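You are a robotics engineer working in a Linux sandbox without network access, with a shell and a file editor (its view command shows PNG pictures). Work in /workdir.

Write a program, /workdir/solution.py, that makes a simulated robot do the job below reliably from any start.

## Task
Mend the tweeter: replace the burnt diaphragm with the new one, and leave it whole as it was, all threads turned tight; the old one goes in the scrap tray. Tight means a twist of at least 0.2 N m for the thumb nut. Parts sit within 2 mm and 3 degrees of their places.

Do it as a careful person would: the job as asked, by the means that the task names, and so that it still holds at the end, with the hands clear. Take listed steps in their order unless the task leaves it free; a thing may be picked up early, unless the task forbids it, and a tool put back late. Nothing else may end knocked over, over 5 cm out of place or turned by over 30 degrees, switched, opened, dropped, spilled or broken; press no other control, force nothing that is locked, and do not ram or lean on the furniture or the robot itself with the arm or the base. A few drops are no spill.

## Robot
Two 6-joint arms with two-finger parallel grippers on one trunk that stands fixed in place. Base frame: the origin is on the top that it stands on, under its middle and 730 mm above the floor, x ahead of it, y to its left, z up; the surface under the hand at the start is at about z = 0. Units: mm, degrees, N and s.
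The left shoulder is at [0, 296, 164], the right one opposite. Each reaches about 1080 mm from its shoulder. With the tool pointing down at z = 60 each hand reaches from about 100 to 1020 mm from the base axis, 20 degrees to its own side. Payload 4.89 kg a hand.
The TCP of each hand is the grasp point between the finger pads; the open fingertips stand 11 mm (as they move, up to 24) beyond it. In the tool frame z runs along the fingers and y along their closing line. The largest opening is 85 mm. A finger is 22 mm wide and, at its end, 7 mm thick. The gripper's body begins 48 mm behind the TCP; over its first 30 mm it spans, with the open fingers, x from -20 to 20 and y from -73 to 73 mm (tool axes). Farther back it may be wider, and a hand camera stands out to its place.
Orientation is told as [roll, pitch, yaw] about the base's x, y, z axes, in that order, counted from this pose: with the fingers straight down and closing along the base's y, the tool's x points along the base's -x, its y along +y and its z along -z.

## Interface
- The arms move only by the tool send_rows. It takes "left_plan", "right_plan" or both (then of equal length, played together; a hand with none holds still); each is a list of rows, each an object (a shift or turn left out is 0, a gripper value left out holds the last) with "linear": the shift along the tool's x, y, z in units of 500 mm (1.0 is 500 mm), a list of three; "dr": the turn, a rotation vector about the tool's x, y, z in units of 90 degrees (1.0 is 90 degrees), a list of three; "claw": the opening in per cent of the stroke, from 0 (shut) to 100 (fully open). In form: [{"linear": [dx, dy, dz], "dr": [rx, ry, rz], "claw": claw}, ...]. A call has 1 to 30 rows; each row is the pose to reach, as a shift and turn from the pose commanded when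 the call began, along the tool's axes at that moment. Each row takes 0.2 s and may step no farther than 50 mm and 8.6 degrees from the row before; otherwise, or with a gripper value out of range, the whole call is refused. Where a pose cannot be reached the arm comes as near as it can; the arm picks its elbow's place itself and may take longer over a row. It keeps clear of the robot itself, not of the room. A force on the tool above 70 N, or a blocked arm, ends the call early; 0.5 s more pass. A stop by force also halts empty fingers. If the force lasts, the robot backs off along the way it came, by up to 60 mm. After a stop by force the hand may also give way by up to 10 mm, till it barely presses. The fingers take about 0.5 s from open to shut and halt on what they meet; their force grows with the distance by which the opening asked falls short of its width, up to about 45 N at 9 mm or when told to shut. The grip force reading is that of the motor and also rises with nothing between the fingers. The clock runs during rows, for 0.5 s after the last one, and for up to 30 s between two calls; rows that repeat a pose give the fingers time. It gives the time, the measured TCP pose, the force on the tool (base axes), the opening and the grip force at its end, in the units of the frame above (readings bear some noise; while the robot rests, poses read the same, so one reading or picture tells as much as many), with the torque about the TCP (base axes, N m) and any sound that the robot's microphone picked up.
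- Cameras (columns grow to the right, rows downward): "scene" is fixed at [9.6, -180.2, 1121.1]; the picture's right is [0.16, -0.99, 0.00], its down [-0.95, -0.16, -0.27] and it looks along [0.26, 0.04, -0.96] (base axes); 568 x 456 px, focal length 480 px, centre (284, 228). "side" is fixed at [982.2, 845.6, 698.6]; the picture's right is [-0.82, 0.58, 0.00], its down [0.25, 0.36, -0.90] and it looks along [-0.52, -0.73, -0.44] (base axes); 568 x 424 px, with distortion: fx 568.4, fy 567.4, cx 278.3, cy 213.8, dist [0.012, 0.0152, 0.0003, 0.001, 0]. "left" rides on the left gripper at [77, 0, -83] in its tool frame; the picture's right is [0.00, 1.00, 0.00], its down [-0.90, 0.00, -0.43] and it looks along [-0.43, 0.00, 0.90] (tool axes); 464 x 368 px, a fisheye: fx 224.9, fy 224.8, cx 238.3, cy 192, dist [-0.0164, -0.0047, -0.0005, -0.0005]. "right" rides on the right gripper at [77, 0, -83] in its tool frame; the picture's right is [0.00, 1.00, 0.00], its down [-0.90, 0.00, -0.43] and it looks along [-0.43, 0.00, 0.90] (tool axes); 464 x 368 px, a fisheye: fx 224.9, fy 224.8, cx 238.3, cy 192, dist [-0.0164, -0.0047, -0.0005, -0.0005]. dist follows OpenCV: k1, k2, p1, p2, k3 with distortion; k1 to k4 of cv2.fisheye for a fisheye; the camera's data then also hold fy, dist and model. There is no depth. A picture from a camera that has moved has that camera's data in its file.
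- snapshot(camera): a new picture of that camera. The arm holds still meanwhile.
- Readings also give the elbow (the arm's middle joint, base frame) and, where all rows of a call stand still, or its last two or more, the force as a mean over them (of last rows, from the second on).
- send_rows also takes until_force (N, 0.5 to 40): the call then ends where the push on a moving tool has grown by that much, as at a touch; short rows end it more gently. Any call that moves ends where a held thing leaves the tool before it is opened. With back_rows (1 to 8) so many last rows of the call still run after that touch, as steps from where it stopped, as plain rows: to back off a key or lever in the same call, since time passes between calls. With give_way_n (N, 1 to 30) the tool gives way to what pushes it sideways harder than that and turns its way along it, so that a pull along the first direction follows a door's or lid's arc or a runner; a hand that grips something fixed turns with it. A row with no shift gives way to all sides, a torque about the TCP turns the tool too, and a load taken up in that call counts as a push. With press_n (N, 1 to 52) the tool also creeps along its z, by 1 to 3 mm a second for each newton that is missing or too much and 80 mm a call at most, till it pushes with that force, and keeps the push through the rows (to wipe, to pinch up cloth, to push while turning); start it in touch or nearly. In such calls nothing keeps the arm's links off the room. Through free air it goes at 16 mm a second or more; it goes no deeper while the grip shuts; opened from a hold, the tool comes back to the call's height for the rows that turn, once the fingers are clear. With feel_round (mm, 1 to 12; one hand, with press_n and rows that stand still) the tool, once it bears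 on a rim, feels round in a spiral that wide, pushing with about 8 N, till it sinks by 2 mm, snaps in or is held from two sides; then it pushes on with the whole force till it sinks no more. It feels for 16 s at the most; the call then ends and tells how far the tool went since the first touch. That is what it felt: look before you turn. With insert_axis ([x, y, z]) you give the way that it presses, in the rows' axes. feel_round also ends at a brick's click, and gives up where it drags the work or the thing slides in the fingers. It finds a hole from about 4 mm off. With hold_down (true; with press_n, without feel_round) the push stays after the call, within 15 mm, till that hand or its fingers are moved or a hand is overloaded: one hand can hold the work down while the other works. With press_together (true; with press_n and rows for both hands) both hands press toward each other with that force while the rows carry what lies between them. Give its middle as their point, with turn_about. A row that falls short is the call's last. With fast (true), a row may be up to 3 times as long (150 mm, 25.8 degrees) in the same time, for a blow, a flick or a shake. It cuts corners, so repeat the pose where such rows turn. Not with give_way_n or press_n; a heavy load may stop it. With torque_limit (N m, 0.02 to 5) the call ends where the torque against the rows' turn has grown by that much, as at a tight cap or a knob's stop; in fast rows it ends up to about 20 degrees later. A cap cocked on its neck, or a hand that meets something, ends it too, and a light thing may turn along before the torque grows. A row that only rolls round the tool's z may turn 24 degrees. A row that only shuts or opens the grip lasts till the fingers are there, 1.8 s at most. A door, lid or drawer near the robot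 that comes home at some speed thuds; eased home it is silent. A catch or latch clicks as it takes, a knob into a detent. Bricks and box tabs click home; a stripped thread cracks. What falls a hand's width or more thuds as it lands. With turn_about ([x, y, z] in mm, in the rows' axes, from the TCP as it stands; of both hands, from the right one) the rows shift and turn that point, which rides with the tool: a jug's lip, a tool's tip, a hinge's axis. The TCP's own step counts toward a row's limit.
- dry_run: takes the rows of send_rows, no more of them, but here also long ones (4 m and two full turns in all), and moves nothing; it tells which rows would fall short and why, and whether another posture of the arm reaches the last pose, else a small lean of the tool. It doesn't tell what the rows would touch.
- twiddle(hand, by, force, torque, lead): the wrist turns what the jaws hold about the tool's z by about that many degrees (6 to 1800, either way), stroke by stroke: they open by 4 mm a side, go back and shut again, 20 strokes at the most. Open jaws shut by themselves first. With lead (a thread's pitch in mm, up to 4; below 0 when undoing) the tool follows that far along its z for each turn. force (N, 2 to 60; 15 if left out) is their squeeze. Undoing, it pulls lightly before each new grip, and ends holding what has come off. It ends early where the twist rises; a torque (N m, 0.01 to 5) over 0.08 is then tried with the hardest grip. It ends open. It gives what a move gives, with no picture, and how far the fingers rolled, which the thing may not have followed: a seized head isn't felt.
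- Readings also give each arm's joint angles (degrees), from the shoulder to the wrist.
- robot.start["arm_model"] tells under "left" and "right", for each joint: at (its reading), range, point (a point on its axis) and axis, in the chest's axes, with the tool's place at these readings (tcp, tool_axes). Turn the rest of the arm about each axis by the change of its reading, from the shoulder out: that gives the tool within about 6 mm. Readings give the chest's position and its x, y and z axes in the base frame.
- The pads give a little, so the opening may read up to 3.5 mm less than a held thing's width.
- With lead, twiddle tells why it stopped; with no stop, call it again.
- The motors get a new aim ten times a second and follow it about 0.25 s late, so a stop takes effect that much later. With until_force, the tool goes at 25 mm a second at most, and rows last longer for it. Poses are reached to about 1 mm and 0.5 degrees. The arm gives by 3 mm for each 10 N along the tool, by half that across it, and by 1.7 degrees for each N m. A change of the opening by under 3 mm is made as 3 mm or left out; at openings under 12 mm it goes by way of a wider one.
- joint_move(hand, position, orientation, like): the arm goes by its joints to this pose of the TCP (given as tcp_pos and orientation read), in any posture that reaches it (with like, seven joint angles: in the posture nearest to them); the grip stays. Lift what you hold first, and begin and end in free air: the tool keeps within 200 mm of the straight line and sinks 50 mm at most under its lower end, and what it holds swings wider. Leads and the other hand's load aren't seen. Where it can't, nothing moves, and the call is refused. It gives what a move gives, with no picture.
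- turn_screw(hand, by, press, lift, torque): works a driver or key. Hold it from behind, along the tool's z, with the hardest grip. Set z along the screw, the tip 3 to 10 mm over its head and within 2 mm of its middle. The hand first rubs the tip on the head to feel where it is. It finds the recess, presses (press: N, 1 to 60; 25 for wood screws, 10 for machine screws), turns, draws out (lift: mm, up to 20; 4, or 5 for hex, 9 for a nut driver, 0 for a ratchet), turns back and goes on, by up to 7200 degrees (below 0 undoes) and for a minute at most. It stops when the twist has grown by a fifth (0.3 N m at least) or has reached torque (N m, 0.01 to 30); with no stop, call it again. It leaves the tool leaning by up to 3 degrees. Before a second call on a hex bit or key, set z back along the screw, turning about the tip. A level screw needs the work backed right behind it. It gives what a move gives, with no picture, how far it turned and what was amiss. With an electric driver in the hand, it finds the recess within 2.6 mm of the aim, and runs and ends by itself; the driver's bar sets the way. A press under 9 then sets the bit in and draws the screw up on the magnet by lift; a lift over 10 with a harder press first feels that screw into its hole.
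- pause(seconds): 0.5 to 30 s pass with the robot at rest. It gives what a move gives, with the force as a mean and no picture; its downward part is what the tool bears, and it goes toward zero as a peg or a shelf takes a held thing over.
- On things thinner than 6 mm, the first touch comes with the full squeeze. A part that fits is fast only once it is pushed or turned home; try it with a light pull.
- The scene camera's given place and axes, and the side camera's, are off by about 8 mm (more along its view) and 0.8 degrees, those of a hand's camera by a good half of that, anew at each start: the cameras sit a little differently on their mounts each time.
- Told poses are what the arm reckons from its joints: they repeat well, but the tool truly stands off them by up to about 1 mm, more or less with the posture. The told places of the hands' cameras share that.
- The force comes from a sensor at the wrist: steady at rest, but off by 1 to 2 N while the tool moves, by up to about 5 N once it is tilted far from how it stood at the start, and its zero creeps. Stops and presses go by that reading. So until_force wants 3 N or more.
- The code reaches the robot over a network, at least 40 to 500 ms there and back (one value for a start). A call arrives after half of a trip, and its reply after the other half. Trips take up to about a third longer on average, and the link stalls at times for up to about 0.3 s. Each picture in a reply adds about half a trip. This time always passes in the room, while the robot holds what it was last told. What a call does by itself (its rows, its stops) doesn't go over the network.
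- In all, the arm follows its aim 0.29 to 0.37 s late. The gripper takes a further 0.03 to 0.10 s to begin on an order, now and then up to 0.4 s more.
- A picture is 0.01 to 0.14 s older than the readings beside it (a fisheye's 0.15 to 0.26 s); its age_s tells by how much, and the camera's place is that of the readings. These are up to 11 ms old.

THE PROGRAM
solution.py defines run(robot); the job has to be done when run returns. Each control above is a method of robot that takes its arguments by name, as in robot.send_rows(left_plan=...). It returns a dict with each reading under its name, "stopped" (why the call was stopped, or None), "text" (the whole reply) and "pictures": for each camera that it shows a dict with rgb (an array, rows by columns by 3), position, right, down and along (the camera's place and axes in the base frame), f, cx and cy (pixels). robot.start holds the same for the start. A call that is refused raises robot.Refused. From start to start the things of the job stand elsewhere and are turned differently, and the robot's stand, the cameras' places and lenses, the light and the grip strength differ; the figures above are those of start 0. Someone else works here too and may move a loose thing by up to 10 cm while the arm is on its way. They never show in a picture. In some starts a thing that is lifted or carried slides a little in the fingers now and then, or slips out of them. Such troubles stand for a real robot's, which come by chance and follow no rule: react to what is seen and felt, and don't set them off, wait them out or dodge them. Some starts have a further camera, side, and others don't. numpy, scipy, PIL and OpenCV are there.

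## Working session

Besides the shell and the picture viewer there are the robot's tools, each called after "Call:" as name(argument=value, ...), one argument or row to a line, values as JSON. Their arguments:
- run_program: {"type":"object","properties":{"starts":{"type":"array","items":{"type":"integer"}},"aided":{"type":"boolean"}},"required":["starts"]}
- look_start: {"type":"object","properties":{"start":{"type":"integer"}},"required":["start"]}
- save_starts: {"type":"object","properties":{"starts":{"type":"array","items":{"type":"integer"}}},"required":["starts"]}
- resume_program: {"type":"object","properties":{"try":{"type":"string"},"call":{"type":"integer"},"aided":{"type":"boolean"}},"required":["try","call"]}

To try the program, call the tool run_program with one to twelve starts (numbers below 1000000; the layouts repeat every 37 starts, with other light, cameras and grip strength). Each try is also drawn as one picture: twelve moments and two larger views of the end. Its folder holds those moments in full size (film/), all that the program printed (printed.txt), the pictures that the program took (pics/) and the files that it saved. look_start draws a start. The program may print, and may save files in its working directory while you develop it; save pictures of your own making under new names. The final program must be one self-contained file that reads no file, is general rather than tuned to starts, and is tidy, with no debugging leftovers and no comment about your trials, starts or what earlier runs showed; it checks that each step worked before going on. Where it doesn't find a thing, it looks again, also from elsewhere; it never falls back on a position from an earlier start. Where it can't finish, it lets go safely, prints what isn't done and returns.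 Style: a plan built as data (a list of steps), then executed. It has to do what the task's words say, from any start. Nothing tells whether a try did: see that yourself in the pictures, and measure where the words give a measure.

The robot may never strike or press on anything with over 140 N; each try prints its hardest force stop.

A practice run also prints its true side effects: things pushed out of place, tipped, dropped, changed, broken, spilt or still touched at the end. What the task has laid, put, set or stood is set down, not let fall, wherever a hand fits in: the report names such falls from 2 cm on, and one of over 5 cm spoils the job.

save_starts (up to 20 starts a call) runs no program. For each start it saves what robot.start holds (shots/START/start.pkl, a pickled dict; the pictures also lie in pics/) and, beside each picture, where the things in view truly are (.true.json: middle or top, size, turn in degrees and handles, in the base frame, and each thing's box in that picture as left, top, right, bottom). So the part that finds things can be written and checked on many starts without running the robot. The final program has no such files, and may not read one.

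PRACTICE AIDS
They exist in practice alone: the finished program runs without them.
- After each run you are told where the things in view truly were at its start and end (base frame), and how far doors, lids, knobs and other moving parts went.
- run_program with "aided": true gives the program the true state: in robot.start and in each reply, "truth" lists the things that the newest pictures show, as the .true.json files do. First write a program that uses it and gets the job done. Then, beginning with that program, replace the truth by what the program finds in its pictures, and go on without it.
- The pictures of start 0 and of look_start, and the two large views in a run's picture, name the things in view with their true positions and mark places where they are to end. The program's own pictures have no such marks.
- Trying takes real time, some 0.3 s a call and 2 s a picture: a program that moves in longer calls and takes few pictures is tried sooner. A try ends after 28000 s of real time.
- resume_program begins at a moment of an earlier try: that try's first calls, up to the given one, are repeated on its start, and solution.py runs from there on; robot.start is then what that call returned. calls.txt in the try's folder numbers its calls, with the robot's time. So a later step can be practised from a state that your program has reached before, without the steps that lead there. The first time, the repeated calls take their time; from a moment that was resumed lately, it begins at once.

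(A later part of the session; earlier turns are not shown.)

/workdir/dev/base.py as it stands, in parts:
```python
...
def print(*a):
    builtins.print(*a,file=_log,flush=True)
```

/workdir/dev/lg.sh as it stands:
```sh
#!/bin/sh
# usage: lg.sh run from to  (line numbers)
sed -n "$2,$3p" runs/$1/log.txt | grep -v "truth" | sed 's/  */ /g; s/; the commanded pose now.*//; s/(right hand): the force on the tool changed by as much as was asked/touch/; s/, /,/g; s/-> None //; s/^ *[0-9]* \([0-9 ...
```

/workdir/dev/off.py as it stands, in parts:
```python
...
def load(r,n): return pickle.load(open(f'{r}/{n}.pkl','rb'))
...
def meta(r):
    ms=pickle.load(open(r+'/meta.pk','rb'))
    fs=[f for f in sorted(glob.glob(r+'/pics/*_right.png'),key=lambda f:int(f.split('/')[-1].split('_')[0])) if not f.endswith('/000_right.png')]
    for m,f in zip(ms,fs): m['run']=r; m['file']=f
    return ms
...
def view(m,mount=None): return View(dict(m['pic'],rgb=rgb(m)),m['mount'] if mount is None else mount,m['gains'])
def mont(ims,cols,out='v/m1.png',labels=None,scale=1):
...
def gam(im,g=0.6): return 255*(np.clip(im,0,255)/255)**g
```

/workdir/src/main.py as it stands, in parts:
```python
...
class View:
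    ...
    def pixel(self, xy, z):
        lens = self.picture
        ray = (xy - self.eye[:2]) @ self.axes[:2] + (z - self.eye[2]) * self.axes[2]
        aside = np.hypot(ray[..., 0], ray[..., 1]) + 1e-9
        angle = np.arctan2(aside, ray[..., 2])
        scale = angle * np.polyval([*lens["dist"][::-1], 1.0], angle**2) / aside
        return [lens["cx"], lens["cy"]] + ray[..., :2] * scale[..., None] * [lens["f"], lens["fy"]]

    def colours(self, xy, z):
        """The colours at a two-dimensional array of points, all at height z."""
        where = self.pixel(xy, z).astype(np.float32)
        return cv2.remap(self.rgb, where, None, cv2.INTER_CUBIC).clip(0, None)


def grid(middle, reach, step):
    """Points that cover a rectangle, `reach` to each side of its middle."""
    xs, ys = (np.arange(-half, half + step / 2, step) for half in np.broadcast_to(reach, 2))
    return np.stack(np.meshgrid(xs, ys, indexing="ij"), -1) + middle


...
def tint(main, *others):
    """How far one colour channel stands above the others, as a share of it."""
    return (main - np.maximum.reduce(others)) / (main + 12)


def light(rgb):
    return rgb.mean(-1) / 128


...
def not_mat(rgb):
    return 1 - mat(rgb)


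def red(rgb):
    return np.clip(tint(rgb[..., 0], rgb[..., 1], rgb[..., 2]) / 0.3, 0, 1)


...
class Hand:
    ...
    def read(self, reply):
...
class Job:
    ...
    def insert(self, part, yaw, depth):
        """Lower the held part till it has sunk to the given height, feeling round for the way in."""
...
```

```bash
cd /workdir && cat > dev/drops.py <<'E'
import sys; sys.path.insert(0,'/workdir/dev')
from off import *
def cases(batch='020'):
    out=[]
    for r in sorted(glob.glob('/workdir/runs/%s_*'%batch)):
        cur=None
        for m in meta(r):
            if 'target' in m:
                if cur is None or cur['t']!=m['target']:
                    cur=dict(run=r.split('start')[-1],t=m['target'],name=[s for s in m['stack'] if s.startswith('dropped')][0][8:],ms=[]); out.append(cur)
                cur['ms'].append(m)
    return out
def crop(m,c,half=50,out=160):
    v=view(m); p=v.pixel(np.array(c[:2]),c[2]); s=225/np.linalg.norm(v.eye-c)*half
    xs=np.linspace(-s,s,out); g=np.float32(np.stack(np.meshgrid(xs,xs),-1)+p)
    return gam(cv2.remap(v.rgb,g,None,cv2.INTER_CUBIC),0.7)
if __name__=='__main__':
    ims=[];lab=[]
    for c in cases():
        t=c['t']
        if (sys.argv[1]=='nut')!=c['name'].startswith('nut'): continue
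        if sys.argv[1]=='nut' and t['tilt']==0 and t['centre'][2]<20: continue
        ms=c['ms'][1:]
        for m in (ms+ms)[:5 if sys.argv[1]!='nut' else 4]: ims.append(crop(m,t['centre'],{'n':35,'c':110}.get(c['name'][0],75),150 if sys.argv[1]=='nut' else 130)); lab.append('%s z%d t%d'%(c['run'],t['centre'][2],t['tilt']))
    mont(ims,8 if sys.argv[1]=='nut' else 10,labels=lab,out='v/m%d.png'%(1 if sys.argv[1]=='nut' else 2))
E
python3 dev/drops.py nut; python3 dev/drops.py other; n=$(grep -n "x_maybe cover" runs/020_start1012/log.txt | cut -d: -f1); dev/lg.sh 020_start1012 $n $((n+22)); n=$(grep -n "FAILED" runs/020_start1013/log.txt | cut -d: -f1); dev/lg.sh 020_start1013 $((n-22)) $((n+5))
```

```text
384 ===== x_maybe cover middle [310.45 -16.56] studs 68.00032013148302
384 clear_spot(cover)
384 free_spot(cover) -> [ 224. -148.] A[-0. 0.2 0.5 -0.1] P[456.6,70.7,169.5] O[-0.2,0.0,0.1] F[0.2,-1.5,0.4] T[0.2,0.02,0.0] w84.8 gf0
387 locate_tweeter()
387 locate(cover)
389 find light 5.6 base 48 score 0.95 [310.44 -16.66] [-0. -0.1]
389 threefold 67.85
389 between_studs() -> 8.00 A[-0.1 0.1 0. -0.1] P[392.1,-21.8,170.0] O[-0.2,0.0,0.1] F[0.2,-1.2,0.5] T[0.16,0.01,0.0] w84.8 gf0
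389 reach_for(cover,8.00)
390 grip(59) A[ 0. 0.2 0.1 -0.1] P[392.0,-21.9,169.9] O[-0.1,0.0,0.1] F[0.16,-1.19,0.35] T[0.17,0.04,0.0] w58.7 gf0
395 settle([310.44 -16.66 127. 0. 0. 8. ]) A[-0.2 0. -0.4 -0.1] P[310.6,-16.7,127.4] O[0.0,0.0,8.1] F[0.2,-1.5,0.6] T[0.21,0.0,0.02] w58.7 gf0
395 find light 5.6 base 48 score 0.75 [310.66 -16.87] [ 0.22 -0.21]
398 lower(105,3,5) -> False A[-0.4 -0.3 -0.4 -0.1] P[310.8,-16.4,105.4] O[0.0,0.1,8.1] F[0.2,-0.8,0.8] T[0.11,0.03,0.01] w58.7 gf0
399 grip(36.00) A[-0.4 -0.4 -0.8 -0.1] P[310.8,-16.3,105.8] O[0.0,0.0,8.1] F[-0.38,-0.63,2.03] T[0.08,-0.05,0.0] w45.5 gf39
399 underside [ 0.4 0. 57.8]
400 ! stopped in row 4 (right hand): the held thing left the tool; the commanded pose is now the measured one
406 grip(85) A[-0.5 -0.2 0.2 -0.4] P[232.4,-135.9,169.8] O[0.2,-0.2,1.1] F[0.34,-0.79,-0.34] T[0.13,0.05,0.0] w84.8 gf0
408 DROPPED cover from [ 248. -112. 97.] r 114 to ([310.0,-17.0,88.0],'r',1,'moved',114,'tilt',0)
140 roll(-111.30,129.50) -> False A[-0.3 -0.1 0.2 0.1] P[234.5,-35.6,129.3] O[-0.1,0.1,-111.4] F[0.0,0.2,-0.5] T[-0.03,0.01,-0.01] w35.1 gf0
141 grip(16.00) A[-0.2 -0.1 0.2 -0. ] P[234.4,-35.6,129.3] O[-0.1,0.1,-111.3] F[-0.22,0.3,-0.08] T[-0.08,-0.04,-0.01] w26.1 gf33
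144 roll(168.20,129.50) -> False A[-0. -0. 0.1 0.1] P[234.2,-35.7,129.4] O[-0.1,0.1,168.1] F[0.1,0.1,-0.3] T[-0.02,0.01,-0.03] w26.1 gf32
146 on_thread(1.04) -> True A[-0.1 -0.1 0.2 0.2] P[234.3,-35.6,129.3] O[-0.1,0.1,168.0] F[0.4,1.0,-1.1] T[-0.15,0.06,-0.01] w26.1 gf32
147 grip(35) A[-0.1 -0.1 0.2 0.2] P[234.3,-35.6,129.3] O[-0.1,0.1,168.0] F[0.18,1.03,-0.87] T[-0.15,0.02,0.0] w35.7 gf0
150 roll(-111.30,129.50) -> False A[-0.1 -0.1 0.6 -0.1] P[234.3,-35.6,128.9] O[-0.3,0.0,-111.2] F[0.2,0.5,-0.2] T[-0.08,0.05,-0.02] w35.7 gf0
151 grip(16.00) A[-0.1 -0.1 0.5 -0.1] P[234.3,-35.6,129.0] O[-0.3,0.1,-111.2] F[0.19,0.14,0.0] T[0.0,0.04,-0.02] w25.5 gf35
154 roll(168.20,129.50) -> False A[ 0.1 -0. 0.5 0. ] P[234.1,-35.7,129.0] O[-0.1,0.1,168.2] F[0.3,0.3,0.0] T[-0.07,0.03,-0.01] w25.5 gf36
157 on_thread(1.04) -> True A[ 0.3 -0.1 -0.1 0.2] P[233.9,-35.6,129.6] O[-0.1,0.1,168.0] F[0.1,1.0,-1.3] T[-0.13,0.02,-0.01] w25.5 gf35
158 grip(35) A[ 0.3 -0.1 -0.1 0.2] P[233.9,-35.6,129.6] O[-0.1,0.1,168.0] F[0.02,1.0,-1.08] T[-0.14,0.03,-0.02] w35.7 gf0
161 roll(-111.30,129.50) -> False A[-0.2 -0.2 0.3 -0. ] P[234.4,-35.5,129.2] O[-0.3,0.0,-111.3] F[-0.2,0.7,-0.9] T[-0.11,-0.01,-0.01] w35.7 gf0
162 grip(16.00) A[-0.2 -0.2 0.2 -0. ] P[234.4,-35.5,129.3] O[-0.3,0.0,-111.3] F[-0.08,0.55,-0.44] T[-0.09,0.02,-0.02] w25.5 gf32
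165 roll(168.20,129.50) -> False A[ 0.1 -0. 0.2 0. ] P[234.1,-35.7,129.3] O[0.0,0.2,168.2] F[0.1,0.3,0.0] T[-0.06,-0.01,-0.02] w25.5 gf32
167 on_thread(1.04) -> True A[-0.1 -0. -0.3 0.1] P[234.3,-35.7,129.8] O[0.0,0.2,168.1] F[-0.2,0.3,-0.8] T[-0.04,-0.04,-0.02] w25.5 gf32
168 grip(35) A[-0.1 -0. -0.2 0.1] P[234.3,-35.7,129.7] O[0.0,0.2,168.1] F[-0.22,0.18,-0.6] T[-0.02,-0.03,-0.02] w35.7 gf0
171 roll(-111.30,129.50) -> False A[-0.1 -0. 0.1 0.2] P[234.3,-35.7,129.4] O[0.1,0.0,-111.5] F[0.9,1.1,0.1] T[-0.15,0.12,-0.02] w35.7 gf0
172 grip(16.00) A[-0.1 -0. 0. 0.2] P[234.3,-35.7,129.5] O[0.1,0.0,-111.5] F[0.09,0.94,0.42] T[-0.12,0.05,-0.01] w26.1 gf32
175 roll(168.20,129.50) -> False A[-0.1 -0.2 0. 0. ] P[234.3,-35.5,129.5] O[0.0,0.0,168.2] F[0.3,0.0,-0.3] T[0.01,0.0,-0.01] w26.1 gf32
177 on_thread(1.04) -> True A[ 0.2 -0.1 -0.1 0.2] P[234.0,-35.6,129.6] O[0.0,-0.1,168.0] F[0.0,0.1,-1.0] T[-0.01,0.0,-0.02] w26.1 gf32
179 grip(35) A[ 0.2 -0.1 -0.1 0.2] P[234.0,-35.6,129.6] O[0.0,-0.1,168.0] F[0.03,0.17,-0.59] T[-0.03,0.03,-0.01] w35.7 gf0
182 roll(-111.30,129.50) -> False A[ 0.3 -0. 0.3 0.2] P[233.9,-35.7,129.2] O[-0.1,-0.1,-111.5] F[0.1,0.7,-0.4] T[-0.11,0.03,-0.01] w35.7 gf0
182 TROUBLE in unscrew nut 1 doesn't come off A[ 0.3 -0. 0.3 0.2] P[233.9,-35.7,129.2] O[-0.1,-0.1,-111.5] F[0.1,0.7,-0.4] T[-0.11,0.03,-0.01] w35.7 gf0
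182 FAILED nut 1 doesn't come off
182 ===== let_go middle [225.49 -80.88] studs 79.14080482721329
182 let_go()
183 grip(47.70) A[ 0.3 -0. 0.4 0.1] P[233.9,-35.7,129.1] O[-0.1,-0.1,-111.4] F[0.29,0.47,-0.33] T[-0.09,0.07,0.0] w47.7 gf0
185 ===== x_remove nut 1 middle [225.49 -80.88] studs 79.14080482721329
185 clear_spot(nut 1)
```

View /workdir/v/m1.png

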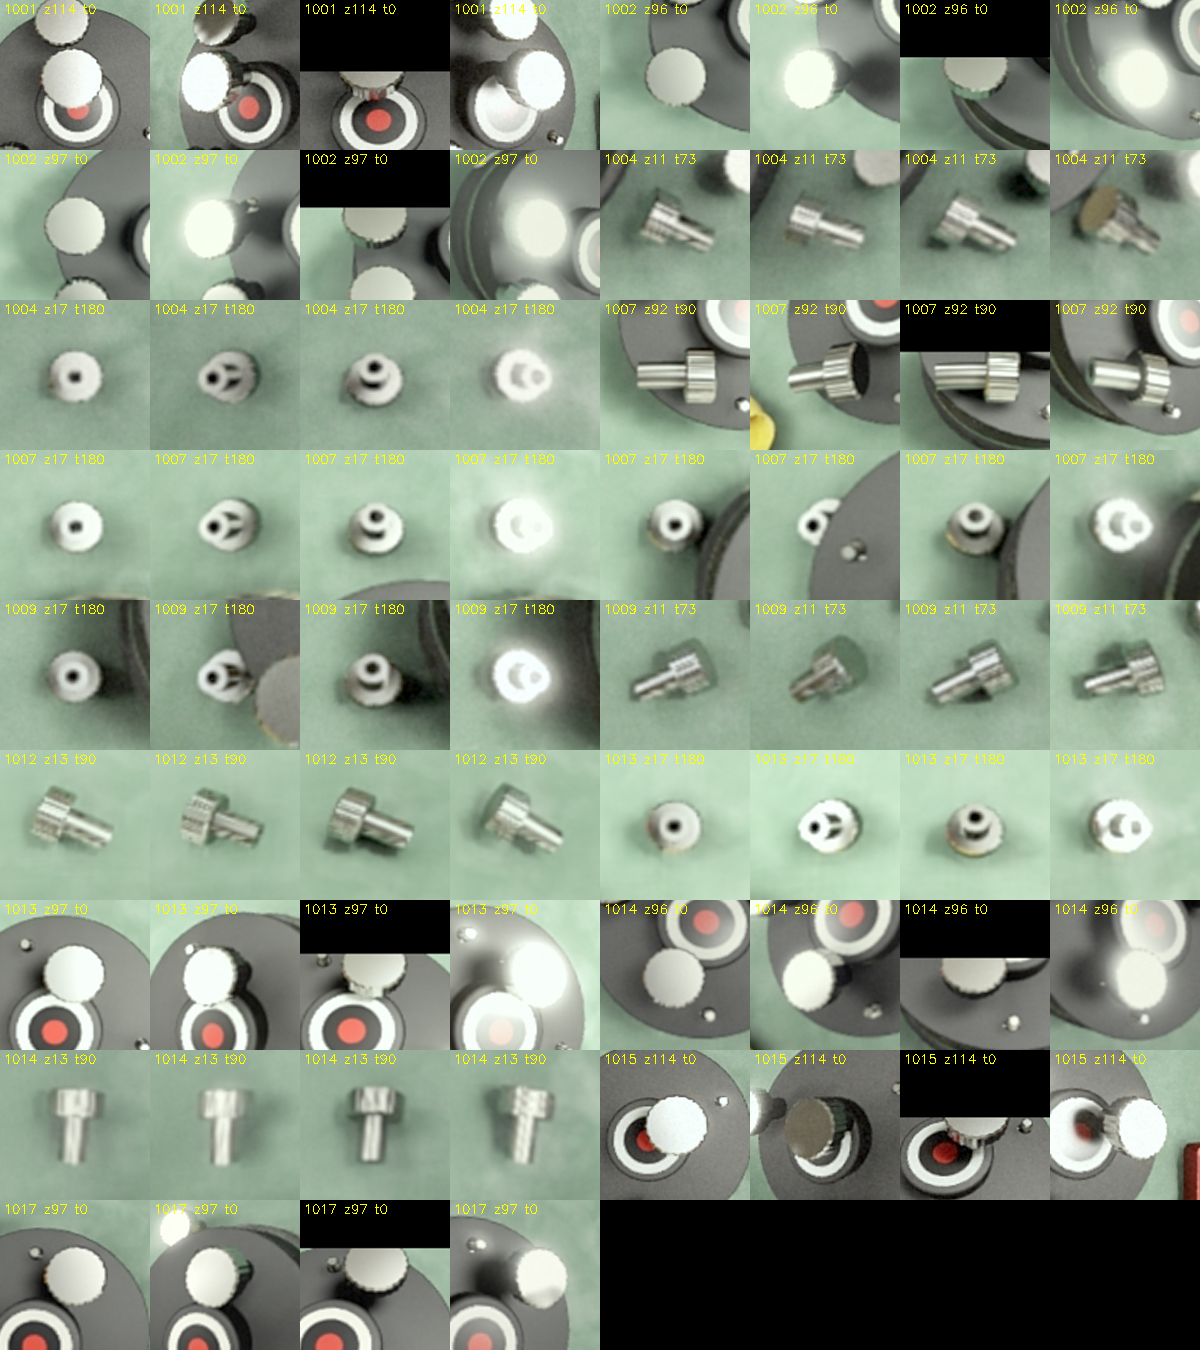

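View /workdir/v/m2.png

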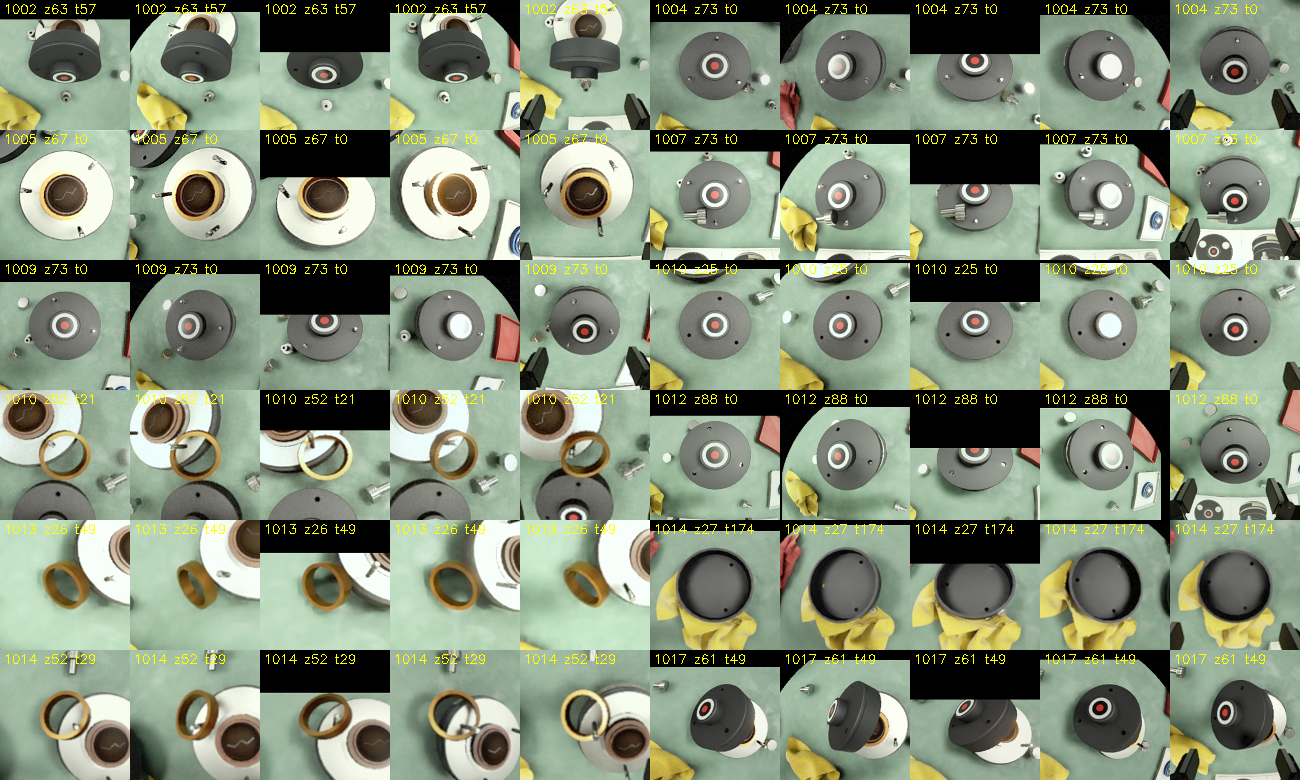

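```bash
cd /workdir && cat > dev/t11.py <<'E'
import sys; sys.path.insert(0,'dev')
from drops import *
ims=[];lab=[]
for r in ('019_start1000','019_start1022','019_start1031'):
    ms=meta('runs/'+r)
    for m in ms:
        if ('scrap' in m['step'] or 'new dia' in m['step']) and m['truth']:
            nm='burnt diaphragm' if 'scrap' in m['step'] else 'diaphragm'
            t=[t for t in m['truth'] if t['name']==nm]
            if t: ims.append(crop(m,t[0]['centre'],45,120)); lab.append('%d z%d'%(m['call'],t[0]['centre'][2]))
mont(ims[:30],10,labels=lab)
im=cv2.imread('start0/pics/000_side.png'); cv2.imwrite('v/m2.png',cv2.resize(im,None,fx=2,fy=2,interpolation=cv2.INTER_CUBIC))
E
python3 dev/t11.py; grep -h "on_thread" runs/019_*/log.txt runs/020_*/log.txt | python3 -c "
import sys,re
L=[(m[2],float(m[1])-float(m[3])) for m in (re.search(r'on_thread\(([-\d.]+)\) -> (\w+).* F\[.*?, .*?, (.*?)\]',l) for l in sys.stdin) if m]
print(sorted(round(b,1) for a,b in L if a=='False'))"
```

```text
[0.3, 0.3, 0.3, 0.3, 0.3, 0.3, 0.3, 0.4, 0.4, 0.4, 0.5, 0.5, 0.5, 0.6, 0.7, 0.7, 0.7, 0.8, 0.8, 0.8, 0.8, 0.8, 0.9, 0.9, 1.0, 1.0, 1.0, 1.0, 1.0, 1.0, 1.0, 1.0, 1.0, 1.0, 1.0, 1.0, 1.0, 1.0, 1.0, 1.1, 1.1, 1.1, 1.1, 1.1, 1.1, 1.1, 1.1, 1.1, 1.2, 1.2, 1.2, 1.2, 1.3, 1.3, 1.4, 1.4, 1.5, 1.5, 1.6, 1.6, 1.6, 1.6, 1.7, 1.7, 1.8, 1.8, 1.9, 2.0, 2.0]
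```

View /workdir/v/m1.png

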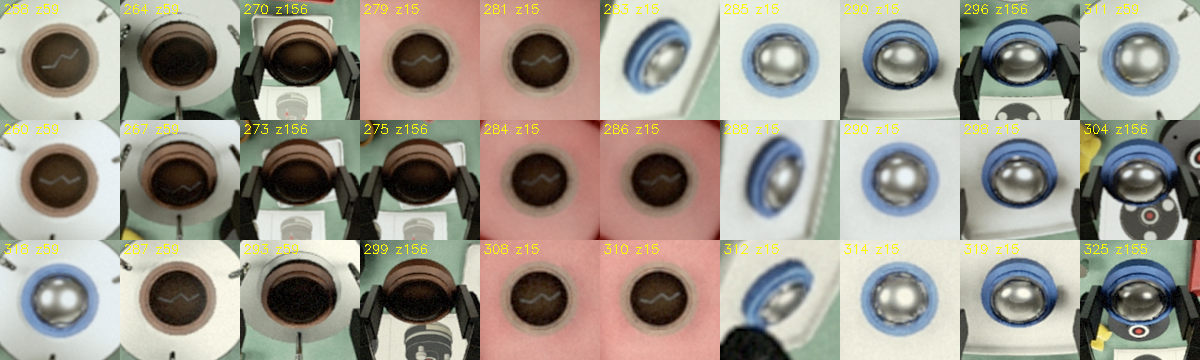

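View /workdir/v/m2.png

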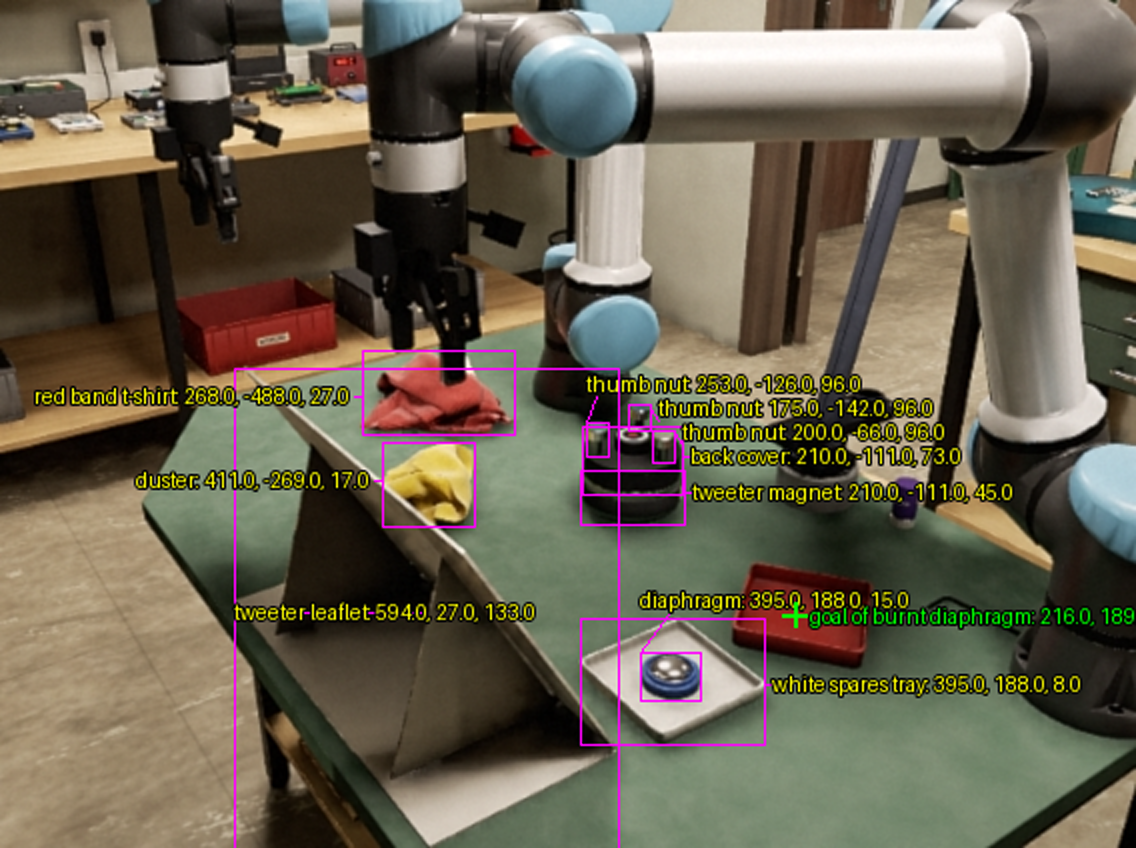

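```bash
cd /workdir && python3 - <<'E'
import json,cv2,numpy as np,glob
c=json.load(open('start0/pics/000_side.json')); print({k:v for k,v in c.items() if k!='truth'})
print(sorted(glob.glob('runs/020_start1002/film/*'))[:20])
im=cv2.imread('start0/pics/000_side.png'); S=6
R=np.array([c['right'],c['down'],c['along']]); e=np.array(c['position'])
def px(p):
    q=R@(np.array(p)-e); return np.array([c['cx']+c['f']*q[0]/q[2],c['cy']+c['f']*q[1]/q[2]])
outs=[]
for tcp in ([560.1,31.2,329.7],[565.5,-491.8,324.4]):
    p0=px(np.add(tcp,[0,0,80])).astype(int); h=80 if tcp[1]>0 else 55; S=560//(2*h)+1
    x0,y0=p0[0]-h,max(p0[1]-h,0); cr=cv2.resize((255*(im[y0:y0+2*h,x0:x0+2*h]/255.)**0.55).astype(np.uint8),None,fx=S,fy=S,interpolation=cv2.INTER_CUBIC)
    for z in (0,48,78,110,150):
        for x in (-100,-77,-40,0,40,70):
            q=((px(np.add(tcp,[x,0,z]))-[x0,y0]+0.5)*S).astype(int); cv2.circle(cr,tuple(map(int,q)),2,(0,0,255) if x else (0,255,0),-1)
    outs.append(cv2.resize(cr,(640,640)))
cv2.imwrite('v/m1.png',np.hstack(outs))
E
```

```text
{'position': [982.2, 845.6, 698.6], 'right': [-0.8171, 0.5765, 0.0], 'down': [0.2527, 0.3581, -0.8988], 'along': [-0.5182, -0.7344, -0.4383], 'f': 568.4, 'cx': 278.3, 'cy': 213.8, 'fy': 567.4, 'dist': [0.012, 0.0152, 0.0003, 0.001, 0], 'model': 'radial', 'age_s': 0.051}
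['runs/020_start1002/film/00_0s.png', 'runs/020_start1002/film/01_25s.png', 'runs/020_start1002/film/02_53s.png', 'runs/020_start1002/film/03_77s.png', 'runs/020_start1002/film/04_104s.png', 'runs/020_start1002/film/05_136s.png', 'runs/020_start1002/film/06_165s.png', 'runs/020_start1002/film/07_205s.png', 'runs/020_start1002/film/08_257s.png', 'runs/020_start1002/film/09_319s.png', 'runs/020_start1002/film/10_399s.png', 'runs/020_start1002/film/11_481s.png']
```

View /workdir/v/m1.png

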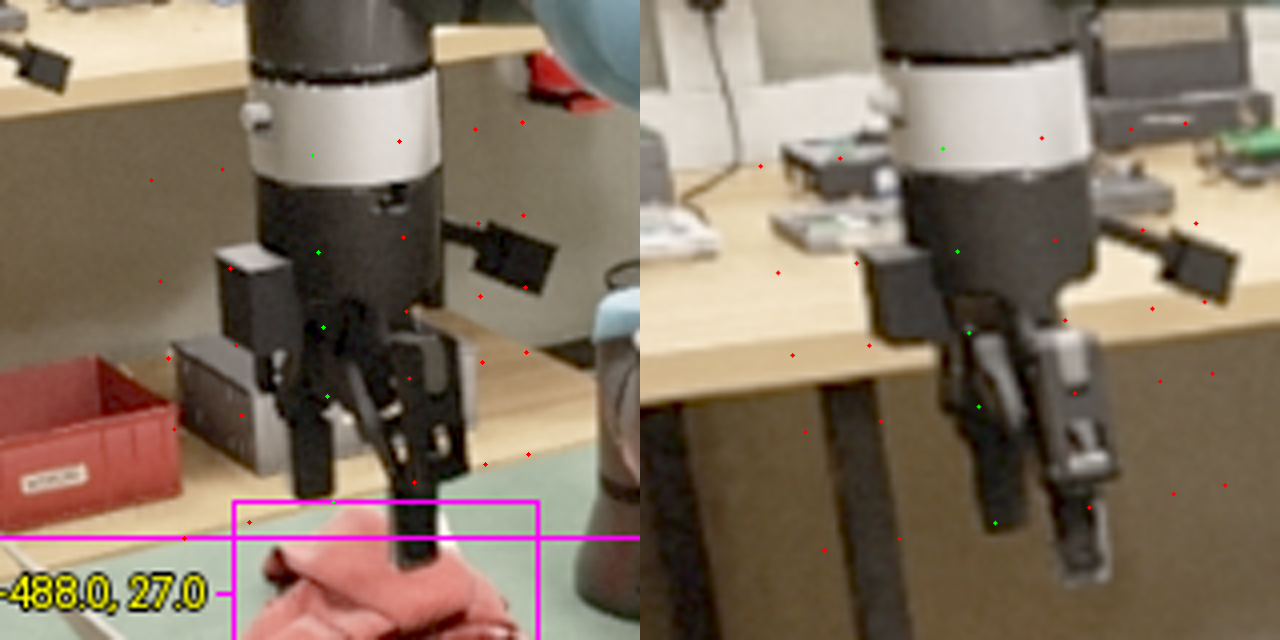

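```bash
cd /workdir && cat > dev/solid.py <<'E'
import sys,time; sys.path.insert(0,'/workdir/dev')
from drops import *
def unit(v): return v/np.linalg.norm(v,axis=-1,keepdims=True)
def brown(rgb): return np.clip(tint(rgb[...,0],rgb[...,1],rgb[...,2])/0.15,0,1)*(1-red(rgb)*np.clip(light(rgb)*2-1,0,1))
def brass(rgb):
    return np.clip((rgb[...,:2].min(-1)-rgb[...,2])/(rgb[...,:2].min(-1)+15)/0.2-0.6,0,1)
def metal(rgb): return not_mat(rgb)*np.clip(light(rgb)*1.5-0.5,0,1)
def coal(rgb): return not_mat(rgb)*np.clip(2-light(rgb)*2,0,1)
@dataclass(frozen=True)
class Solid:
    cue: callable
    drums: tuple   # radius, bottom, top, value; from the bottom up
    bore: float = 0.0
    @property
    def size(self): return max(np.hypot(r,max(-b,t)) for r,b,t,_ in self.drums)
    def match(self, eye, rays, seen, middles, axes, blur):
        out = np.float32(eye-middles); axes=np.float32(axes)
        up = (out*axes).sum(1,keepdims=True); climb = axes@rays.T + 1e-6
        a = 1-climb**2+1e-6; b = out@rays.T-up*climb; c=(out**2).sum(1,keepdims=True)-up**2
        def radius(t): return np.sqrt(abs(c+t*(2*b+t*a)))
        def ends(bottom,top): return (bottom-up)/climb,(top-up)/climb
        def nearest(bottom,top):
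            t0,t1=ends(bottom,top); return radius(np.clip(-b/a,np.minimum(t0,t1),np.maximum(t0,t1)))
        model=np.zeros_like(a); covered=np.zeros_like(a); window=np.zeros_like(a); margin=2*blur+2+self.size/12
        for r,bottom,top,value in self.drums:
            share=np.clip((r-nearest(bottom,top))/blur+0.5,0,1)
            if self.bore: share*=np.clip((np.maximum(*map(radius,ends(bottom,top)))-self.bore)/blur+0.5,0,1)
            shown=np.where(up>bottom,share,share*(1-covered))
            model+=shown*(value-model); covered=np.maximum(covered,share)
            if top>bottom: window=np.maximum(window,np.clip((r+margin-nearest(bottom-margin,top+margin))/blur,0,1))
        window/=window.sum(1,keepdims=True)+1e-3
        model-=(model*window).sum(1,keepdims=True)
        spread=window@seen**2-(window@seen)**2
        return (model*window)@seen/np.sqrt((spread+0.02)*((model**2*window).sum(1)+1e-4))
    def sample(self, view, middle, reach, n):
        along=unit(middle-view.eye); right=unit(np.cross(along,[1,0,0])); down=np.cross(along,right)
        pts=middle+grid(0,reach,reach/n)@[right,down]
        rgb=view.colours(pts[...,:2],pts[...,2:])
        seen=cv2.resize(np.float32(self.cue(rgb)),(n,n),interpolation=cv2.INTER_AREA)
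        rays=unit(cv2.resize(pts,(n,n),interpolation=cv2.INTER_AREA)-view.eye)
        return view.eye,np.float32(rays.reshape(-1,3)),seen.ravel()
    def lowest(self, middles, axes):
        up=axes[:,2]; return middles[:,2]+np.min([np.minimum(b*up,t*up)-r*np.sqrt(1-up**2+1e-9) for r,b,t,_ in self.drums],0)
    def fit(self, views, guess):
        rng=np.random.default_rng(0)
        middles=np.tile(guess,(20,1)).astype(float); axes=np.tile([0,0,1.],(20,1))
        for spread,swing,count,n in STAGES:
            reach=self.size*1.25+2*spread+4; 
            samples=[self.sample(v,middles[0],reach,n) for v in views]
            pick=np.r_[np.arange(20),rng.integers(0,20,count)]; fresh=(np.arange(len(pick))>=20)[:,None]
            middles=middles[pick]+fresh*rng.normal(0,spread,(len(pick),3))*[1,1,1.5]
            axes=unit(axes[pick]+fresh*rng.normal(0,swing,(len(pick),3)))*np.where(fresh&(rng.random((len(pick),1))<0.2),-1,1)
            middles[:,2]-=np.minimum(self.lowest(middles,axes)+1,0)
            score=np.mean([self.match(*s,middles,axes,max(2*reach/n,spread)) for s in samples],0)
            best=np.argsort(-score)[:20]; middles,axes=middles[best],axes[best]
        return middles[0],axes[0],score.max()
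STAGES=[(8,5,1200,24),(5,0.5,400,24),(4,0.3,300,28),(3,0.25,200,32),(2,0.15,200,32),(1.4,0.1,150,40),(1,0.07,150,40),(0.7,0.05,100,40),(0.4,0.03,100,48)]
S={'nut':(Solid(pale,((3,-27,-27,0),(6,-27,-7,0.7),(13,-7,7,1))),27),
   'cover':(Solid(coal,((60,-15.5,15.5,1),(23,15.5,33.5,1),(18.1,33.5,33.5,0),(13,33.5,33.5,1))),15.5),
   'ring':(Solid(brass,((29,-7,7,1),),23.5),7),
   'burnt':(Solid(brown,((29,-6,6,1),(23,6,12,1),(14,12,16,1))),6),
   'new':(Solid(blue,((29,-6,6,1),(23,6,10,1),(20,10,13,0),(13,13,17,0))),6)}
TALL=dict(nut=34,cover=49,ring=14,burnt=23,new=23)
if __name__=='__main__':
    rng=np.random.default_rng(1)
    for c in cases(sys.argv[1]):
        k=c['name'].split()[0]
        if len(sys.argv)>2 and k not in sys.argv[2:]: continue
        sol,off=S[k]; t=c['t']; ms=c['ms'][1:]
        vs=[view(m) for m in ms]; vs=[v for v in vs if v.pixel(np.array(t['centre'][:2]),t['centre'][2])[1]>35]
        t0=time.time(); m,a,s=sol.fit(vs,np.array(t['centre'])+rng.normal(0,5,3))
        cen=m+a*(TALL[k]/2-off)
        print(c['run'],k,t['centre'],'tilt',t['tilt'],'-> %.0f'%np.degrees(np.arccos(a[2])),'dir %.0f'%np.degrees(np.arctan2(a[1],a[0])),'err',np.round(cen-t['centre'],1),'score %.2f'%s,len(vs),'%.1fs'%(time.time()-t0),flush=True)
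E
python3 dev/solid.py 020
```

```text
1001 nut [192.0, -37.0, 114.0] tilt 0 -> 20 dir -97 err [4.6 3.8 5.3] score 0.48 4 0.9s
1002 nut [311.0, 14.0, 17.0] tilt 0 -> 5 dir 33 err [ 0.5 -0.4 -0.6] score 0.80 5 0.9s
1002 nut [264.0, -156.0, 96.0] tilt 0 -> 24 dir -155 err [3.7 3.2 4. ] score 0.68 4 0.6s
1002 nut [228.0, -159.0, 97.0] tilt 0 -> 33 dir -148 err [5.1 3.8 4.5] score 0.66 4 0.7s
1002 cover [298.0, -115.0, 63.0] tilt 57 -> 57 dir -1 err [-1.5  1.9 -0.2] score 0.72 4 0.8s
1004 nut [213.0, -58.0, 17.0] tilt 0 -> 12 dir 81 err [ 0.4 -2.6  1. ] score 0.83 5 1.1s
1004 nut [241.0, -91.0, 11.0] tilt 73 -> 84 dir -118 err [1.7 2.7 0.6] score 0.66 5 0.9s
1004 nut [283.0, -16.0, 17.0] tilt 180 -> 178 dir -103 err [0.8 0.5 3.8] score 0.76 5 0.9s
1004 cover [188.0, -171.0, 73.0] tilt 0 -> 1 dir 60 err [ 1.   0.  -3.1] score 0.86 4 0.8s
1005 nut [364.0, -159.0, 17.0] tilt 0 -> 5 dir 32 err [-0.9  0.5 -0.3] score 0.82 5 1.0s
1005 nut [234.0, -36.0, 17.0] tilt 0 -> 4 dir 45 err [-1.5 -0.2 -0.6] score 0.81 5 0.9s
1005 nut [300.0, -156.0, 17.0] tilt 0 -> 6 dir 62 err [-0.3  0.5 -0.3] score 0.81 5 1.0s
1005 ring [342.0, -17.0, 67.0] tilt 0 -> 136 dir -61 err [-0.4  2.3  2. ] score 0.50 4 0.5s
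1007 nut [384.0, -89.0, 92.0] tilt 90 -> 25 dir 91 err [-24.7 -15.6 -21.6] score 0.47 4 0.8s
1007 nut [257.0, -74.0, 17.0] tilt 180 -> 160 dir 2 err [-3.9 -0.3  6.2] score 0.73 5 0.9s
1007 nut [321.0, -130.0, 17.0] tilt 180 -> 160 dir 174 err [4.7 0.2 2.5] score 0.64 5 0.9s
1007 cover [352.0, -57.0, 73.0] tilt 0 -> 3 dir 55 err [-0.7 -0.9 -2.7] score 0.63 4 0.8s
1009 nut [236.0, -106.0, 17.0] tilt 180 -> 164 dir -81 err [0.2 3.7 5.3] score 0.68 5 1.0s
1009 nut [272.0, -155.0, 11.0] tilt 73 -> 87 dir 116 err [ 2.2 -3.4  0.8] score 0.59 5 0.9s
1009 nut [149.0, -112.0, 17.0] tilt 0 -> 6 dir 72 err [-0.2 -1.3 -0.4] score 0.81 5 1.0s
1009 cover [209.0, -24.0, 73.0] tilt 0 -> 0 dir 97 err [ 0.9 -0.3 -1.9] score 0.80 4 0.8s
1010 nut [204.0, 1.0, 17.0] tilt 0 -> 4 dir 100 err [-0.1 -0.6 -0.6] score 0.80 5 1.0s
1010 nut [249.0, -37.0, 17.0] tilt 0 -> 4 dir 57 err [-0.5 -1.  -0.3] score 0.81 5 0.9s
1010 nut [268.0, -232.0, 17.0] tilt 0 -> 2 dir 59 err [-0.7 -0.6  1. ] score 0.83 5 0.9s
1010 cover [303.0, -112.0, 25.0] tilt 0 -> 2 dir 132 err [ 0.3 -0.4  1.7] score 0.69 5 1.1s
1010 ring [206.0, -95.0, 52.0] tilt 21 -> 19 dir 38 err [ 0.5 -0.1 -0.2] score 0.87 4 0.5s
1012 nut [307.0, -135.0, 17.0] tilt 0 -> 4 dir -16 err [-1.8  0.2  0.2] score 0.77 5 0.9s
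1012 nut [233.0, -66.0, 17.0] tilt 0 -> 8 dir 100 err [ 0.1 -2.2 -0.3] score 0.76 5 0.9s
1012 nut [452.0, 76.0, 13.0] tilt 90 -> 89 dir -112 err [ 0.1  0.4 -1. ] score 0.65 5 0.8s
1012 cover [310.0, -17.0, 88.0] tilt 0 -> 3 dir 136 err [ 0.8 -1.2 -4.6] score 0.59 4 0.8s
1013 nut [279.0, -273.0, 17.0] tilt 180 -> 160 dir 3 err [-3.9 -0.2  4. ] score 0.75 5 0.9s
1013 nut [198.0, -72.0, 97.0] tilt 0 -> 26 dir 155 err [-10.   10.6 -34.4] score 0.43 4 0.8s
1013 nut [289.0, 48.0, 17.0] tilt 0 -> 3 dir 32 err [-0.8  0.8 -0.7] score 0.84 5 1.0s
1013 ring [268.0, -154.0, 26.0] tilt 49 -> 130 dir 123 err [ 0.4  0.8 -0. ] score 0.91 4 0.4s
1014 nut [359.0, -60.0, 96.0] tilt 0 -> 12 dir -31 err [-1.8  1.8  2.3] score 0.52 4 0.8s
1014 nut [265.0, 78.0, 17.0] tilt 0 -> 4 dir 79 err [ 1.  -0.9 -0.6] score 0.82 5 1.0s
1014 nut [224.0, -87.0, 13.0] tilt 90 -> 88 dir 175 err [ 0.  -0.1 -1.1] score 0.70 5 0.9s
1014 cover [347.0, -268.0, 27.0] tilt 174 -> 175 dir 81 err [ 0.7 -0.7 -1.3] score 0.84 5 1.1s
1014 ring [301.0, -98.0, 52.0] tilt 29 -> 27 dir -115 err [ 0.3 -0.7  0. ] score 0.84 4 0.4s
1015 nut [151.0, 2.0, 114.0] tilt 0 -> 164 dir 124 err [ 8.5 -1.6 17.9] score 0.43 4 0.7s
1015 nut [188.0, -105.0, 17.0] tilt 0 -> 12 dir 95 err [ 0.3 -2.   0.7] score 0.79 5 0.9s
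1017 nut [233.0, -134.0, 17.0] tilt 0 -> 5 dir 40 err [-1.   0.1 -0.1] score 0.82 5 0.8s
1017 nut [270.0, -64.0, 97.0] tilt 0 -> 64 dir -38 err [-6.5  5.8  7.8] score 0.55 4 0.7s
1017 nut [337.0, -1.0, 17.0] tilt 0 -> 5 dir 8 err [-2.1  0.2 -0.4] score 0.84 5 0.9s
1017 cover [281.0, -126.0, 61.0] tilt 49 -> 51 dir -120 err [-0.4  2.5 -0. ] score 0.88 4 0.8s
```

```bash
cd /workdir && python3 - <<'E'
s=open('dev/solid.py').read()
s=s.replace("    bore: float = 0.0\n","    bore: float = 0.0\n    tilts: tuple = ()\n")
s=s.replace("            middles[:,2]-=np","""            if self.tilts:
                ups=np.cos(np.radians(self.tilts)); up=ups[abs(axes[:,2:]-ups).argmin(1)][:,None]
                axes=np.c_[unit(axes[:,:2]+1e-9)*np.sqrt(1-up**2),up]
            middles[:,2]-=np""")
s=s[:s.index("if __name__")]+'''
def test(k,sol,batch='020',seed=1,verbose=True):
    rng=np.random.default_rng(seed); off=S[k][1]; out=[]
    for c in cases(batch):
        if c['name'].split()[0]!=k: continue
        t=c['t']; ms=c['ms'][1:]
        vs=[view(m) for m in ms]; vs=[v for v in vs if v.pixel(np.array(t['centre'][:2]),t['centre'][2])[1]>35]
        m,a,s=sol.fit(vs,np.array(t['centre'])+rng.normal(0,5,3))
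        err=m+a*(TALL[k]/2-off)-t['centre']; tilt=np.degrees(np.arccos(a[2]))
        bad=np.hypot(*err[:2])>2.5 or abs(err[2])>4 or abs(tilt-t['tilt'])>8
        out.append((bad,s))
        if bad and verbose: print('  ',c['run'],k,t['centre'],'tilt',t['tilt'],'-> %.0f'%tilt,'err',np.round(err,1),'score %.2f'%s,flush=True)
    out=np.array(out); print('bad',out[:,0].sum(),'of',len(out),'scores',np.sort(out[out[:,0]==0,1])[[0,1,2,len(out)//3]])
'''
open('dev/solid.py','w').write(s)
E
cat > dev/t12.py <<'E'
from solid import *
T=(0,73,90,180)
def nut(side,shank): return ((3,-27,-27,0),(6,-27,-27,1),(6,-27,-7,shank),(12.7,-7,-7,1),(12.7,-7,7,side),(12.7,7,7,1))
cue=globals()[sys.argv[1]]
for side,shank in ((0.4,0.4),(0.7,0.6)):
    print(cue.__name__,side,shank); test('nut',Solid(cue,nut(side,shank),0,T))
E
cd dev; (python3 t12.py pale > /tmp/a.txt &) ; python3 t12.py metal; sleep 3; cat /tmp/a.txt
```

```text
metal 0.4 0.4
   1004 nut [241.0, -91.0, 11.0] tilt 73 -> 73 err [3.7 5.6 5.4] score 0.57
   1007 nut [384.0, -89.0, 92.0] tilt 90 -> 73 err [ 2.2 -1.3  2.7] score 0.46
   1009 nut [272.0, -155.0, 11.0] tilt 73 -> 73 err [ 4.2 -6.2 10.2] score 0.54
   1012 nut [452.0, 76.0, 13.0] tilt 90 -> 0 err [-1.7 -3.6  3. ] score 0.50
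bad 4.0 of 33 scores [0.39 0.4  0.44 0.81]
metal 0.7 0.6
   1001 nut [192.0, -37.0, 114.0] tilt 0 -> 0 err [2.7 1.7 3.6] score 0.44
   1004 nut [241.0, -91.0, 11.0] tilt 73 -> 90 err [2.  2.4 0.7] score 0.62
   1007 nut [384.0, -89.0, 92.0] tilt 90 -> 73 err [ 2.2 -0.3  3.8] score 0.50
   1009 nut [272.0, -155.0, 11.0] tilt 73 -> 90 err [ 3.4 -3.4  1.1] score 0.55
   1013 nut [198.0, -72.0, 97.0] tilt 0 -> 73 err [ 3.9 -8.1 20. ] score 0.41
   1015 nut [151.0, 2.0, 114.0] tilt 0 -> 0 err [ 2.6  2.  -0.6] score 0.38
bad 6.0 of 33 scores [0.49 0.59 0.62 0.8 ]
pale 0.4 0.4
   1001 nut [192.0, -37.0, 114.0] tilt 0 -> 0 err [2.9 1.3 3.3] score 0.45
   1004 nut [241.0, -91.0, 11.0] tilt 73 -> 73 err [11.6 -7.8  6.4] score 0.52
   1007 nut [384.0, -89.0, 92.0] tilt 90 -> 73 err [ 1.6 -2.5  5.9] score 0.40
   1009 nut [272.0, -155.0, 11.0] tilt 73 -> 73 err [ 3.5 -6.7 12.3] score 0.56
   1012 nut [452.0, 76.0, 13.0] tilt 90 -> 0 err [-1.5 -3.9  3. ] score 0.50
   1013 nut [198.0, -72.0, 97.0] tilt 0 -> 0 err [-15.   11.8 -39.2] score 0.39
bad 6.0 of 33 scores [0.4  0.49 0.57 0.83]
pale 0.7 0.6
   1001 nut [192.0, -37.0, 114.0] tilt 0 -> 0 err [3.4 0.8 4.2] score 0.45
   1004 nut [241.0, -91.0, 11.0] tilt 73 -> 90 err [1.7 2.1 0.7] score 0.65
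   1007 nut [384.0, -89.0, 92.0] tilt 90 -> 73 err [2.4 1.7 3.1] score 0.45
   1009 nut [272.0, -155.0, 11.0] tilt 73 -> 90 err [ 2.9 -3.6  0.7] score 0.58
   1013 nut [198.0, -72.0, 97.0] tilt 0 -> 90 err [-19.6   2.4 -24.3] score 0.42
   1015 nut [151.0, 2.0, 114.0] tilt 0 -> 0 err [5.3 1.4 0.3] score 0.39
bad 6.0 of 33 scores [0.5  0.52 0.64 0.81]
```

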